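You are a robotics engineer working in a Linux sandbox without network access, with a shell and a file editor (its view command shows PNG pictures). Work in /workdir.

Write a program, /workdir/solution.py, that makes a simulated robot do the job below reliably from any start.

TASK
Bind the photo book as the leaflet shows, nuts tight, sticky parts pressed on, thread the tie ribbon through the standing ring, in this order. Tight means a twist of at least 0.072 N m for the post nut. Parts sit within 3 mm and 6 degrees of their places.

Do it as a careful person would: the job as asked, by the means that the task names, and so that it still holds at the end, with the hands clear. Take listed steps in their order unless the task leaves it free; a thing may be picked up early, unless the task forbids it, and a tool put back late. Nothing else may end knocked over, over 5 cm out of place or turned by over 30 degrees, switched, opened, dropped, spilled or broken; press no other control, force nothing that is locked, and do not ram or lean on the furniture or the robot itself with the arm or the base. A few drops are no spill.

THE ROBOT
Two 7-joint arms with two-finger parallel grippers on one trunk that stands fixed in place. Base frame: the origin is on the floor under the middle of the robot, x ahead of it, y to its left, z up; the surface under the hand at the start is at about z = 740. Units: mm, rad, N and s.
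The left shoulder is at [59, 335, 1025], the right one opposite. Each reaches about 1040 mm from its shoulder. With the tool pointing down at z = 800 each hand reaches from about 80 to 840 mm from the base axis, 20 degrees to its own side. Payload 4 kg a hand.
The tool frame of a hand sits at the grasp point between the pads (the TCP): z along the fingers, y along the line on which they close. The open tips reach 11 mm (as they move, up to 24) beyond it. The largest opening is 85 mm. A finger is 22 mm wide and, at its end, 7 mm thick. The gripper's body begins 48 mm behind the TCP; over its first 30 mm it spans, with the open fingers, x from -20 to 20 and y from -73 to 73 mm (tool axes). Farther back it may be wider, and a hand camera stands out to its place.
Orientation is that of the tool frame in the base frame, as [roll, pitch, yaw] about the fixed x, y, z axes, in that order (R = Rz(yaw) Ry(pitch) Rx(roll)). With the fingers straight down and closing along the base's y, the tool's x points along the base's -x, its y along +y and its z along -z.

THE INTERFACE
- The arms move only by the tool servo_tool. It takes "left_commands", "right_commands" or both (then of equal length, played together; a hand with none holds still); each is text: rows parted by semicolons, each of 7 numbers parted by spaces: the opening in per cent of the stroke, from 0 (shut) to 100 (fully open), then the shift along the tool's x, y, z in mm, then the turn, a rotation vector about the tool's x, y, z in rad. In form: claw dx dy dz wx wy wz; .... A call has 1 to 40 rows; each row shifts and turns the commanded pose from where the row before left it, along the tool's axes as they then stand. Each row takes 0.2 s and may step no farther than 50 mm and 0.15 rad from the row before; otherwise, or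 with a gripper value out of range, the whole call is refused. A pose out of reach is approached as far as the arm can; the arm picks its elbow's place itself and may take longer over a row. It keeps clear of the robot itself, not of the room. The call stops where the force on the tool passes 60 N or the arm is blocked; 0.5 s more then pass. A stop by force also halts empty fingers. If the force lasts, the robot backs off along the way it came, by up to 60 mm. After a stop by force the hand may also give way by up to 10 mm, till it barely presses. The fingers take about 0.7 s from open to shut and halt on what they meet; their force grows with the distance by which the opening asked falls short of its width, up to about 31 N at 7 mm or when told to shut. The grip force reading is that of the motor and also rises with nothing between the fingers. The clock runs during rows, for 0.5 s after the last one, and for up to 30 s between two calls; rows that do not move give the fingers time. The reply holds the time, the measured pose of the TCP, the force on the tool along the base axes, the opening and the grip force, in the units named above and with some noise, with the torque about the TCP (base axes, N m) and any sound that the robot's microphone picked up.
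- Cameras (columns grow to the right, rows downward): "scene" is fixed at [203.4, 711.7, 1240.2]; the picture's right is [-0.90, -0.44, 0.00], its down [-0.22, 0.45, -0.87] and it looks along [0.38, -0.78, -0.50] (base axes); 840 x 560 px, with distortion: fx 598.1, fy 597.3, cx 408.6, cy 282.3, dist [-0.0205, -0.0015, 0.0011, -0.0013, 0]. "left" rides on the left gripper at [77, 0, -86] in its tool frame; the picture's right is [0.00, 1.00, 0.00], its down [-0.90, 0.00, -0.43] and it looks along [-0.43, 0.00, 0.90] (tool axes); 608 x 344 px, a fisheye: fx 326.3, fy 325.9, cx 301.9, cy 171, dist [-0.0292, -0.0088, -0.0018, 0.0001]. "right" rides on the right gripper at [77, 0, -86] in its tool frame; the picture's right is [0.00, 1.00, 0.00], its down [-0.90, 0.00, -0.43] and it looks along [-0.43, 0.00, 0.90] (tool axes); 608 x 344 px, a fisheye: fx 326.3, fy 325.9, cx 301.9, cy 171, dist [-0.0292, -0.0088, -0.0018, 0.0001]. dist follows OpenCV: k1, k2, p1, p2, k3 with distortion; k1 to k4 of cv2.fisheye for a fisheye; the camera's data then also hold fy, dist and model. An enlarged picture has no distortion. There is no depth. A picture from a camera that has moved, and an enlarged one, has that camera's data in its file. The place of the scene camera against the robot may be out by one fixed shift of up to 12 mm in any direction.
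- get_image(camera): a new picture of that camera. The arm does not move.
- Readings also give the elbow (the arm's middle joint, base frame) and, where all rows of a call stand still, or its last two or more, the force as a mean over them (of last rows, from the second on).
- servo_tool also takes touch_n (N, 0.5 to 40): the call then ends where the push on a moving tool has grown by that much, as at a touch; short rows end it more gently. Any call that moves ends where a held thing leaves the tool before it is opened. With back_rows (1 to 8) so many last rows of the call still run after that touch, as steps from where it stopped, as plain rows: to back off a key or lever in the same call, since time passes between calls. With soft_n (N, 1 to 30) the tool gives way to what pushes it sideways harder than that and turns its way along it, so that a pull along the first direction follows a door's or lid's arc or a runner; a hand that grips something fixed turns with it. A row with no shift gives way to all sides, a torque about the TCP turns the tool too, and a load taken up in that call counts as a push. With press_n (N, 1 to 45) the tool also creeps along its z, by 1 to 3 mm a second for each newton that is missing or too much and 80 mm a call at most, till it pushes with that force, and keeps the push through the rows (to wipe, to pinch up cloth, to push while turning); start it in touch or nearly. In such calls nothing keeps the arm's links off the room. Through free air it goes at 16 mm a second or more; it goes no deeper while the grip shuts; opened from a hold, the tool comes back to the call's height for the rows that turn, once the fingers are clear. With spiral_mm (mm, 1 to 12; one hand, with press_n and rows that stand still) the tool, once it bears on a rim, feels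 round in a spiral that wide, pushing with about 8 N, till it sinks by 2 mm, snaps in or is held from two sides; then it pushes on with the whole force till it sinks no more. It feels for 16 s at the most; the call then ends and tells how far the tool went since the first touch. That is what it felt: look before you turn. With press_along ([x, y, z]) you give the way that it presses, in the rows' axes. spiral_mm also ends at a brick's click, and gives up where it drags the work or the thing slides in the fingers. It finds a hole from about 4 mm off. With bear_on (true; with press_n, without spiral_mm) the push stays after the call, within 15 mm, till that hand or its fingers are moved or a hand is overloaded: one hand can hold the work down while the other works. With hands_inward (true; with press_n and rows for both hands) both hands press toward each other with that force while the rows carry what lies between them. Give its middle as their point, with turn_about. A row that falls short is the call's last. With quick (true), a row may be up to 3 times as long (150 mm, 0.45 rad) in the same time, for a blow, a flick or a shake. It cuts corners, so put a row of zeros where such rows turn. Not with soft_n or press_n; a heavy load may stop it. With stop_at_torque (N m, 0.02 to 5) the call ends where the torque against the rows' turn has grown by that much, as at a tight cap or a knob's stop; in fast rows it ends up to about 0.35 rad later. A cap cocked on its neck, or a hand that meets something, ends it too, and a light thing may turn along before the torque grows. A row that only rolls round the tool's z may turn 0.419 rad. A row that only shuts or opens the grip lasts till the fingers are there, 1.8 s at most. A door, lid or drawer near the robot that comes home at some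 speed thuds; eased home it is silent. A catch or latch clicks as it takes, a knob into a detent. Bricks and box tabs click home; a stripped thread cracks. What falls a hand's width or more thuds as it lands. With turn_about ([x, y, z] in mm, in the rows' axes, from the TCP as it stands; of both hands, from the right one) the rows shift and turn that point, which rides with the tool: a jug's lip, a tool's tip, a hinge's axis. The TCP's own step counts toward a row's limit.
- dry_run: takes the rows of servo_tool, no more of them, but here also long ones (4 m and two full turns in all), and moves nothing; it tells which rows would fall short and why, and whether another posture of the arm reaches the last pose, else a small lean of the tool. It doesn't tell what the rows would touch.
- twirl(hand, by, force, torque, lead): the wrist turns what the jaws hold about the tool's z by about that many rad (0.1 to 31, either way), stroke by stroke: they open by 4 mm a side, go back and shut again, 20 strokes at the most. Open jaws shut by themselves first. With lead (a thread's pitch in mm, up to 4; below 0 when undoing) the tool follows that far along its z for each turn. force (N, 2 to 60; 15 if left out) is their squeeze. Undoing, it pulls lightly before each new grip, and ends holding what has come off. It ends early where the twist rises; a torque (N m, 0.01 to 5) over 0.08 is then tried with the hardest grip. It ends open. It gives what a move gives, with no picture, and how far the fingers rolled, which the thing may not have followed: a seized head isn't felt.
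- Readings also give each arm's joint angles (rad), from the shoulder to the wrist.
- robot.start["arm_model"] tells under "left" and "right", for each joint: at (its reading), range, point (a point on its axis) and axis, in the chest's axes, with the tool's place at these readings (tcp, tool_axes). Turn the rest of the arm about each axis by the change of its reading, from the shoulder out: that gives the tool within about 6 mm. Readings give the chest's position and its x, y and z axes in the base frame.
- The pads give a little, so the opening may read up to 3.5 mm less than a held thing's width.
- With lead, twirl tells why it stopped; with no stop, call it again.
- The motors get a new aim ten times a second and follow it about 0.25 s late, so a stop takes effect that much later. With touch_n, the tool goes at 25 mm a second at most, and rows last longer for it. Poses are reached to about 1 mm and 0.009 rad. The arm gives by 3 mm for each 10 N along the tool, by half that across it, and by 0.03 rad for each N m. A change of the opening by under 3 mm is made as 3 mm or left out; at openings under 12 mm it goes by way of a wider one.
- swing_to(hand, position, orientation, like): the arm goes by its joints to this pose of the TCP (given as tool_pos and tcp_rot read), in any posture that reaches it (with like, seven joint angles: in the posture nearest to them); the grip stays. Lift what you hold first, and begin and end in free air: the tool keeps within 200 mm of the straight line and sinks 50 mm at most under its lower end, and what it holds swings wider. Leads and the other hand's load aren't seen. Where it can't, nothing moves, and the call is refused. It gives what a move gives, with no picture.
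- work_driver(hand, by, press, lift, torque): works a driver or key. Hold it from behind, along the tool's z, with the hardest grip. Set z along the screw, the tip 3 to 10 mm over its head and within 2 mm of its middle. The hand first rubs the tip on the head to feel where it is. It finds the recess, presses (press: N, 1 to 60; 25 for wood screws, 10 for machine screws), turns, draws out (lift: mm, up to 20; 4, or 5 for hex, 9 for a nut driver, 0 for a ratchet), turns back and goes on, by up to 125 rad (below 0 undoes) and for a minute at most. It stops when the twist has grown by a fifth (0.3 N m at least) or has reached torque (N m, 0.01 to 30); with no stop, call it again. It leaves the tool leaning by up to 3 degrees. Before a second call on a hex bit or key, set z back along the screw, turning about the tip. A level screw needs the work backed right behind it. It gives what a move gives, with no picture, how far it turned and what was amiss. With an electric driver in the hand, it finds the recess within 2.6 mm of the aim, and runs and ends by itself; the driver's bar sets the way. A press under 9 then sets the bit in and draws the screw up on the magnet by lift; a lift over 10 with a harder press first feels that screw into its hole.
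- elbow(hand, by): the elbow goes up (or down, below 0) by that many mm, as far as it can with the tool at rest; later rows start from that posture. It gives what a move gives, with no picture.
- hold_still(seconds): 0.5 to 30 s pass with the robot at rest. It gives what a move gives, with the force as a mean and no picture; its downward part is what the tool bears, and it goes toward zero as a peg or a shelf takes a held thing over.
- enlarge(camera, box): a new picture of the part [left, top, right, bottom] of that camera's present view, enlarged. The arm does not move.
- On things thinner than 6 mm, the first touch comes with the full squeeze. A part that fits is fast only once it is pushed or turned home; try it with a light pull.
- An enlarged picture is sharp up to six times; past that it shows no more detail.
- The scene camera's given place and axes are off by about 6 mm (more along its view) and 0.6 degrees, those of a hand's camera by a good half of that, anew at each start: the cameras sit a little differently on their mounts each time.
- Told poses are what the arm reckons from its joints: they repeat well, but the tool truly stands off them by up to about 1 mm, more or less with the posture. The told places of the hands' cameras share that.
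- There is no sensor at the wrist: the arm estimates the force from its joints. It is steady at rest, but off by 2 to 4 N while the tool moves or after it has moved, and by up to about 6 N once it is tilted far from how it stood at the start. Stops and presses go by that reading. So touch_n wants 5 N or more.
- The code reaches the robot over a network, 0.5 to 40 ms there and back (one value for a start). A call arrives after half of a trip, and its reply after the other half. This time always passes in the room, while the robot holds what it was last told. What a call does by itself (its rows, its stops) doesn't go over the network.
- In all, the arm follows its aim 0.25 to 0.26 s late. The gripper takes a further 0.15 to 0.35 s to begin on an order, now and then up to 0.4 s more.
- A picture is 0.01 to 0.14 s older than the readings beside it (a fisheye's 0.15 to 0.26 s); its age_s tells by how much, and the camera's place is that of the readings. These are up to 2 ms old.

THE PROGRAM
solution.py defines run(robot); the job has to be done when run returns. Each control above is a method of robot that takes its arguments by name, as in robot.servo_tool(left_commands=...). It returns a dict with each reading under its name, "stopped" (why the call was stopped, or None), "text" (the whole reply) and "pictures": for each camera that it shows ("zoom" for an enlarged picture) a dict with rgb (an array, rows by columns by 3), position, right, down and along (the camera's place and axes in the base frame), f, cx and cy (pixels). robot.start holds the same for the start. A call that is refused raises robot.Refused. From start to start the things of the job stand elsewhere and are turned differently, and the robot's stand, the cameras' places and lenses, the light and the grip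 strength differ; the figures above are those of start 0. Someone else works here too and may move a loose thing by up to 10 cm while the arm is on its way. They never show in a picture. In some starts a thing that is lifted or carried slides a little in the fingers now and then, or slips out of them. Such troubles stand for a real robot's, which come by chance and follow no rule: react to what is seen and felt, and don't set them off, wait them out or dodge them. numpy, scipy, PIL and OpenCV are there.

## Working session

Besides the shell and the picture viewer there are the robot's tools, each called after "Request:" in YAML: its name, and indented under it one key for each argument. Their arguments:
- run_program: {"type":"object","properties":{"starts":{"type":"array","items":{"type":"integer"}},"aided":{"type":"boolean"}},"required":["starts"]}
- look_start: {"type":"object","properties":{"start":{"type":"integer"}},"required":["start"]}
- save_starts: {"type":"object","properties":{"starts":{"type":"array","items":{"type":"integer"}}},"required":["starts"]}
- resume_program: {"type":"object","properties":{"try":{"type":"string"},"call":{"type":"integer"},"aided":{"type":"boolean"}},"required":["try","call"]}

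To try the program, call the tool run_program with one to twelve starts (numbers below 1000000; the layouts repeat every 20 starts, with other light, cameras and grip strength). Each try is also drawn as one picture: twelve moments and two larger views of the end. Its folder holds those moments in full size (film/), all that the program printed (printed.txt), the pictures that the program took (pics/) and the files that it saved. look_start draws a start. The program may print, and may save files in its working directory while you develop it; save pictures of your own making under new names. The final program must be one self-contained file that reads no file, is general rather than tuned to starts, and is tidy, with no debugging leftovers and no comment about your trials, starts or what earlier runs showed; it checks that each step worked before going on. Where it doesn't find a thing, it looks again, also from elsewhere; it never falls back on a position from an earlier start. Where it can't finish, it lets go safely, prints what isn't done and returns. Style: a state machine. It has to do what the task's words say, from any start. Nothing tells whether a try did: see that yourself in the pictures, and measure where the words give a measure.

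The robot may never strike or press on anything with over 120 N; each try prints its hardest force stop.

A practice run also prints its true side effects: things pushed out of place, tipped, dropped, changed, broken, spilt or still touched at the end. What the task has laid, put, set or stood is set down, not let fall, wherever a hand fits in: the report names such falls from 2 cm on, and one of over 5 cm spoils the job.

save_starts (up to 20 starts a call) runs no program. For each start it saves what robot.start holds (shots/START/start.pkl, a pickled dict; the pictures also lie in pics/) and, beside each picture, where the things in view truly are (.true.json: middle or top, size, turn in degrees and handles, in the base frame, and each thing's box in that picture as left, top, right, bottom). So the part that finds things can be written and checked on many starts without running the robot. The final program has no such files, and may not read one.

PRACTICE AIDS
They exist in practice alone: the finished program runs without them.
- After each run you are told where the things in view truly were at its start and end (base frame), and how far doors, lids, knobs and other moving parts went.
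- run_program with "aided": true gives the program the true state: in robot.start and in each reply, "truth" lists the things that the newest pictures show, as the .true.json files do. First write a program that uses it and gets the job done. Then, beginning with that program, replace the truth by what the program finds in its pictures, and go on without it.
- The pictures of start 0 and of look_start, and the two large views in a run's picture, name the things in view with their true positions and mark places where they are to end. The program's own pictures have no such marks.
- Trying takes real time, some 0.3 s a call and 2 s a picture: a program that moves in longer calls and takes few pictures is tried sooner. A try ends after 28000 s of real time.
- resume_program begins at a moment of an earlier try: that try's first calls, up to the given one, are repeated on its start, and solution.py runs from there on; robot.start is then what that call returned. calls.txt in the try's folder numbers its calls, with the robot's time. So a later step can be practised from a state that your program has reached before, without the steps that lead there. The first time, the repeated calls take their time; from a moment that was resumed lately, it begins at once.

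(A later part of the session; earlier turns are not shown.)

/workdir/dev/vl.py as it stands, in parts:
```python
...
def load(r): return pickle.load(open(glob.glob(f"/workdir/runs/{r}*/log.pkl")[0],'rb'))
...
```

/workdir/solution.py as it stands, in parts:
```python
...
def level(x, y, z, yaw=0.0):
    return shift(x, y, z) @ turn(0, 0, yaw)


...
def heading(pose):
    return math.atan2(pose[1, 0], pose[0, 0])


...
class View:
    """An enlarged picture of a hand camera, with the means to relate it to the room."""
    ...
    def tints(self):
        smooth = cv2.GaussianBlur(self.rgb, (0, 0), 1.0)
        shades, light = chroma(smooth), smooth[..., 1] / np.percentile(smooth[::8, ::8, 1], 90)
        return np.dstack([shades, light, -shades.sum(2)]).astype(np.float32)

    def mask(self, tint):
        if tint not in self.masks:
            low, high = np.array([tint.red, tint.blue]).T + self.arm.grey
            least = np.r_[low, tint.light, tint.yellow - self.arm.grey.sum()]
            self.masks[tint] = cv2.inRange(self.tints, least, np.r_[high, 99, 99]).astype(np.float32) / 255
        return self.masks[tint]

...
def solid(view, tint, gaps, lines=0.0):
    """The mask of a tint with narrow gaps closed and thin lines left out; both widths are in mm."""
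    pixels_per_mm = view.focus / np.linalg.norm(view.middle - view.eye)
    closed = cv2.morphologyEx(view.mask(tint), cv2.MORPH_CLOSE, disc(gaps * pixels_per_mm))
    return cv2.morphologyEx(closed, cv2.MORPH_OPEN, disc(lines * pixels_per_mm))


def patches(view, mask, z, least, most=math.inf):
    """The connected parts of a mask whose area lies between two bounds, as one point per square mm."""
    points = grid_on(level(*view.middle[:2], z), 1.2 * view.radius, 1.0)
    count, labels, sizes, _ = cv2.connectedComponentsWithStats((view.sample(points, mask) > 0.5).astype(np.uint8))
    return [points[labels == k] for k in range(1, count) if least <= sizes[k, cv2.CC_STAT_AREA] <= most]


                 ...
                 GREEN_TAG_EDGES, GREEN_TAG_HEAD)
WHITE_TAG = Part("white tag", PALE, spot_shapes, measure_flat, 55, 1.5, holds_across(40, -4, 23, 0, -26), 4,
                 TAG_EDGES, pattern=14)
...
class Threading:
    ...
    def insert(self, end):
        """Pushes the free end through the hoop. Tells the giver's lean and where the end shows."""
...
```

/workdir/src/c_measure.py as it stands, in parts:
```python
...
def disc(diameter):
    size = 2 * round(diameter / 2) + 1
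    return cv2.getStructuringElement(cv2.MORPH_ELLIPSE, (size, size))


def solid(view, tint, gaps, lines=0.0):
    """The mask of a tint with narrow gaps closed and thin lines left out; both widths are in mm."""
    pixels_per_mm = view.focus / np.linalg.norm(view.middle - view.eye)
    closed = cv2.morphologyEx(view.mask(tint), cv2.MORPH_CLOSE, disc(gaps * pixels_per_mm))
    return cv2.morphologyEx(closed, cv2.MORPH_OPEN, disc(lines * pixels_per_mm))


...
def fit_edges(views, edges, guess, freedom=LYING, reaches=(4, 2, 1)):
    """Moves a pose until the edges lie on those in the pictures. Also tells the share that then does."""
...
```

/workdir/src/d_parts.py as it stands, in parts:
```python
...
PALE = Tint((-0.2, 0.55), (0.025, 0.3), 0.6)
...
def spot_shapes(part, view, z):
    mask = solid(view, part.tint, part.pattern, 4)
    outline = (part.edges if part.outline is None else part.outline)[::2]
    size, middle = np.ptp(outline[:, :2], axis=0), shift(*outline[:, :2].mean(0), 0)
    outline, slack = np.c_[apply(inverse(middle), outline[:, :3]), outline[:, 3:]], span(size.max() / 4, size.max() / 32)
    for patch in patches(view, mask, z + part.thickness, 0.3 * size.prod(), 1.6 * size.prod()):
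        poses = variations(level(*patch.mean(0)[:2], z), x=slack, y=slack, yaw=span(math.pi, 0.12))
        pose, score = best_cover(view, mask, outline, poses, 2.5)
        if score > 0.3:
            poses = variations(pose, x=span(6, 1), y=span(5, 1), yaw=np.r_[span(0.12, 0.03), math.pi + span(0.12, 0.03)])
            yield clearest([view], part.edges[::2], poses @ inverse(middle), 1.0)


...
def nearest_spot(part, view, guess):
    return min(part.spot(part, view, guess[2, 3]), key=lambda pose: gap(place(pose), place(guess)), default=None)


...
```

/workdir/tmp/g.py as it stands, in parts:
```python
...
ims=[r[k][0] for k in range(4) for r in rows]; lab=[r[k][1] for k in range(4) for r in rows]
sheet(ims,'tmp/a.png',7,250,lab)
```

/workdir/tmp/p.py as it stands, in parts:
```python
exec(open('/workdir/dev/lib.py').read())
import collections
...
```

```bash
cd /workdir; cat > dev/q.py <<'P'
import sys,glob,pickle,types; sys.path.insert(0,'/workdir')
import solution as S, numpy as np, cv2
def view(p):
    q=dict(p); q['rgb']=cv2.imdecode(p['jpg'],1)[...,::-1]
    return S.View(q,types.SimpleNamespace(mount=p['mount'],zoom=p['zoom'],grey=p['grey']),p['point'],p['radius'])
ims=[]
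T=S.WHITE_TAG
for s in (155,140,142,146,149,151,152,154,157,158):
    L=pickle.load(open(f"runs/058_start{s}/log.pkl",'rb'))
    p=next(p for p in L if p['state']=='WHITE_TAG' and p['tag']=='inspect'); v=view(p)
    m=S.solid(v,T.tint,T.pattern,4); z=p['point'][2]
    size=np.ptp(T.edges[:,:2],axis=0)
    print(s,'grey',p['grey'].round(3),'areas',[round(len(x)/size.prod(),2) for x in S.patches(v,m,z,200)],'spots',len(list(T.spot(T,v,z-0.75))))
    if s==155:
        h,w=m.shape
        for n,(r,c) in dict(tag=(.24,.55),table=(.5,.12),table2=(.05,.6),board=(.5,.85)).items(): print(n,(np.median(v.tints[int(r*h)-8:int(r*h)+8,int(c*w)-8:int(c*w)+8].reshape(-1,4),0)-np.r_[p['grey'],0,0]).round(3))
    if len(ims)<4: ims.append(cv2.resize(np.vstack([v.mask(T.tint),m])*255,(300,600)))
cv2.imwrite('tmp/a.png',np.hstack(ims))
P
timeout 60 python dev/q.py
```

```text
155 grey [ 0.064 -0.042] areas [np.float64(2.27)] spots 0
tag [ 0.085  0.078  0.955 -0.182]
table [-0.005  0.009  0.796 -0.026]
table2 [-0.005  0.011  0.815 -0.028]
board [ 0.186 -0.264  0.695  0.057]
140 grey [ 0.101 -0.104] areas [np.float64(1.21)] spots 1
142 grey [ 0.052 -0.003] areas [np.float64(0.96)] spots 1
146 grey [ 0.035 -0.067] areas [np.float64(1.04)] spots 1
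149 grey [ 0.071 -0.103] areas [np.float64(1.32)] spots 1
151 grey [ 0.049 -0.042] areas [np.float64(0.96)] spots 1
152 grey [0.009 0.064] areas [np.float64(1.36)] spots 1
154 grey [0.021 0.015] areas [np.float64(0.93)] spots 1
157 grey [ 0.077 -0.08 ] areas [np.float64(0.93)] spots 1
158 grey [ 0.065 -0.066] areas [np.float64(0.92)] spots 1
[ WARN:0@10.665] global loadsave.cpp:1063 imwrite_ Unsupported depth image for selected encoder is fallbacked to CV_8U.
```

View /workdir/tmp/a.png

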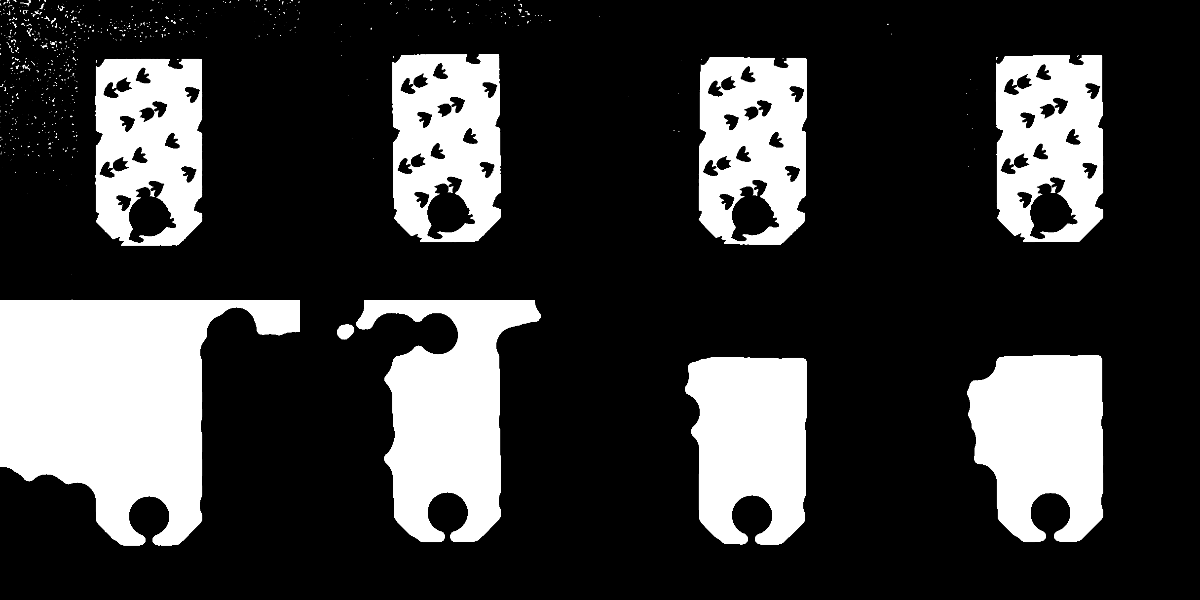

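```bash
cd /workdir; python - <<'P'
p='src/c_measure.py'; s=open(p).read()
s=s.replace('''def solid(view, tint, gaps, lines=0.0):
    """The mask of a tint with narrow gaps closed and thin lines left out; both widths are in mm."""
    pixels_per_mm = view.focus / np.linalg.norm(view.middle - view.eye)
    closed = cv2.morphologyEx(view.mask(tint), cv2.MORPH_CLOSE, disc(gaps * pixels_per_mm))
''','''def solid(view, tint, gaps, lines=0.0, specks=0.0):
    """The mask of a tint without specks, with narrow gaps closed and thin lines left out; widths are in mm."""
    pixels_per_mm = view.focus / np.linalg.norm(view.middle - view.eye)
    mask = cv2.morphologyEx(view.mask(tint), cv2.MORPH_OPEN, disc(specks * pixels_per_mm)) if specks else view.mask(tint)
    closed = cv2.morphologyEx(mask, cv2.MORPH_CLOSE, disc(gaps * pixels_per_mm))
''')
open(p,'w').write(s)
p='src/d_parts.py'; s=open(p).read()
s=s.replace('''    mask = solid(view, part.tint, part.pattern, 4)
    outline = (part''','''    mask = solid(view, part.tint, part.pattern, 4, 2.5 if part.tint is PALE else 0.0)
    outline = (part''')
open(p,'w').write(s)
P
cat src/*.py > tmp/new.py; diff tmp/new.py solution.py | wc -l
cat > dev/q2.py <<'P'
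import sys,glob,pickle,types; sys.path[:0]=['/workdir','/workdir/tmp']
import solution as O, new as N, numpy as np, cv2
def view(S,p):
    q=dict(p); q['rgb']=cv2.imdecode(p['jpg'],1)[...,::-1]
    return S.View(q,types.SimpleNamespace(mount=p['mount'],zoom=p['zoom'],grey=p['grey']),p['point'],p['radius'])
for d in sorted(glob.glob(f"runs/{sys.argv[1]}_*")):
    L=pickle.load(open(d+"/log.pkl",'rb'))
    close=[p for p in L if p['state']=='WHITE_TAG' and p['tag']=='inspect'][:4 if '121' in d else 1]
    wide=[p for p in L if p['cam']=='right' and p['tag']=='guesses' and p['state'] in('GREEN_TAG','WHITE_TAG')][:1]
    out=[]
    for p in close+wide:
        r=[]
        for S in (O,N):
            v=view(S,p); T=S.WHITE_TAG
            if p['tag']=='inspect':
                g=S.nearest_spot(T,v,S.level(*p['point'][:2],p['point'][2]-0.75))
                if g is None: r.append(None); continue
                g,sh=S.fit_edges([v],T.edges,g,S.LYING_AT_ANY_HEIGHT,(4,2,1,1)); r.append("%.1f %.1f %.0f s%.2f"%(*g[:2,3],np.degrees(S.heading(g)),sh))
            else: r.append([tuple(int(x) for x in g[:2,3]) for g in T.spot(T,v,S.RACK-2)])
        out.append(r)
    print(d[5:],out,flush=True)
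P
export OMP_NUM_THREADS=1; (timeout 80 python dev/q2.py 057 > tmp/q57.txt 2>&1 &  timeout 80 python dev/q2.py 058 > tmp/q58.txt 2>&1; wait); cat tmp/q57.txt tmp/q58.txt
```

```text
15
057_start121 [['348.6 -228.5 -88 s0.87', '348.6 -228.5 -88 s0.87'], ['348.9 -228.5 -88 s0.93', '348.9 -228.5 -88 s0.93'], ['348.4 -228.3 -88 s0.93', '348.4 -228.3 -88 s0.93'], ['348.7 -227.7 -88 s0.94', '348.7 -227.7 -88 s0.94'], [[(346, -228), (642, -388)], [(346, -228), (643, -389)]]]
057_start123 [['419.4 -113.9 -90 s0.87', '419.4 -113.9 -90 s0.87'], [[(419, -113), (682, -287)], [(418, -113), (682, -287)]]]
057_start124 [['402.9 -237.7 -87 s0.91', '402.9 -237.7 -87 s0.91'], [[(401, -238), (683, -386)], [(401, -238), (682, -386)]]]
057_start127 [[None, '415.2 -267.9 -91 s0.87'], [[(415, -266), (691, -446)], [(415, -266), (676, -438)]]]
057_start128 [['519.6 -115.1 -90 s0.90', '519.6 -115.1 -90 s0.90'], [[(518, -115), (792, -293)], [(518, -114), (797, -300)]]]
057_start130 [['403.8 -121.8 -85 s0.87', '403.8 -121.8 -85 s0.87'], [[(402, -122), (691, -294)], [(403, -122), (691, -294)]]]
057_start132 [['307.4 -209.6 -87 s0.90', '307.4 -209.6 -87 s0.90'], [[(305, -208), (595, -392)], [(306, -208), (595, -392)]]]
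057_start133 [['370.8 -114.6 -90 s0.88', '370.8 -114.6 -90 s0.88'], [[(370, -114), (642, -296)], [(370, -114), (642, -295)]]]
057_start135 [['469.0 -165.8 -90 s0.86', '469.0 -165.8 -90 s0.86'], [[(468, -164), (748, -338)], [(468, -164), (747, -338)]]]
057_start136 [['396.1 -137.4 -87 s0.87', '396.1 -137.4 -87 s0.87'], [[(393, -139), (681, -281)], [(393, -138), (687, -289)]]]
057_start137 [['505.2 -148.0 -93 s0.87', '505.2 -148.0 -93 s0.87'], [[(505, -147), (801, -355)], [(505, -147), (793, -344)]]]
057_start139 [['370.1 -215.1 -90 s0.87', '370.1 -215.1 -90 s0.87'], [[(369, -214), (633, -392)], [(369, -214), (637, -397)]]]
058_start140 [['348.4 -221.1 -89 s0.89', '348.4 -221.1 -89 s0.89'], [[(348, -220)], [(348, -220), (641, -394)]]]
058_start142 [['516.2 -198.8 -91 s0.91', '516.2 -198.8 -91 s0.91'], [[(514, -198)], [(514, -199), (792, -393)]]]
058_start145 [[[(466, -263), (743, -445)], [(466, -264), (743, -445)]]]
058_start146 [['367.5 -209.8 -89 s0.87', '367.5 -209.8 -89 s0.87'], [[(365, -209), (650, -396)], [(365, -210), (646, -391)]]]
058_start149 [['398.5 -207.6 -88 s0.88', '398.5 -207.6 -88 s0.88'], [[(398, -206)], [(398, -206)]]]
058_start151 [['469.2 -263.6 -90 s0.85', '469.2 -263.6 -90 s0.85'], [[(468, -261)], [(468, -262), (741, -441)]]]
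058_start152 [['305.0 -212.2 -87 s0.87', '305.0 -212.2 -87 s0.87'], [[(304, -212), (582, -383)], [(304, -212), (582, -382)]]]
058_start154 [['314.6 -282.9 -90 s0.87', '314.6 -282.9 -90 s0.87'], [[(313, -282), (592, -446)], [(313, -282), (592, -441)]]]
058_start155 [[None, '468.3 -165.5 -90 s0.87'], [[(468, -164), (742, -347)], [(468, -165), (742, -347)]]]
058_start157 [['507.3 -149.4 -93 s0.87', '507.3 -149.4 -93 s0.87'], [[(506, -148)], [(506, -148), (790, -343)]]]
058_start158 [['469.4 -265.6 -90 s0.87', '469.4 -265.6 -90 s0.87'], [[(468, -264)], [(469, -264)]]]
```

```bash
cd /workdir; cat src/*.py > solution.py; python -m py_compile solution.py && cmp solution.py tmp/new.py && python -c "import solution; print(solution.run)"; grep -c "" solution.py; grep -nE "GUARD|pickle|open\(|truth|dev harness|_final_run" solution.py; tail -5 solution.py; diff -r src src_bak_058 | grep -c '^[<>]'; grep SHORT runs/058_start142/out.txt | head -1 | cut -c1-260
```

```text
<function run at 0x7f28476ee3e0>
2309
        job.faults += [step.value for step in steps[steps.index(last):steps.index(State.DONE)]]
    if job.faults:
        print("Not done as asked:", "; ".join(job.faults))
    else:
        print("The photo book is bound and the ribbon is threaded.")
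9
    SHORT play/go/move/survey left hand out of reach, approached as far as the arm can: row 3 (row 3: the arm would meet the other arm; short by 11.0 mm and 0.0 rad)
```

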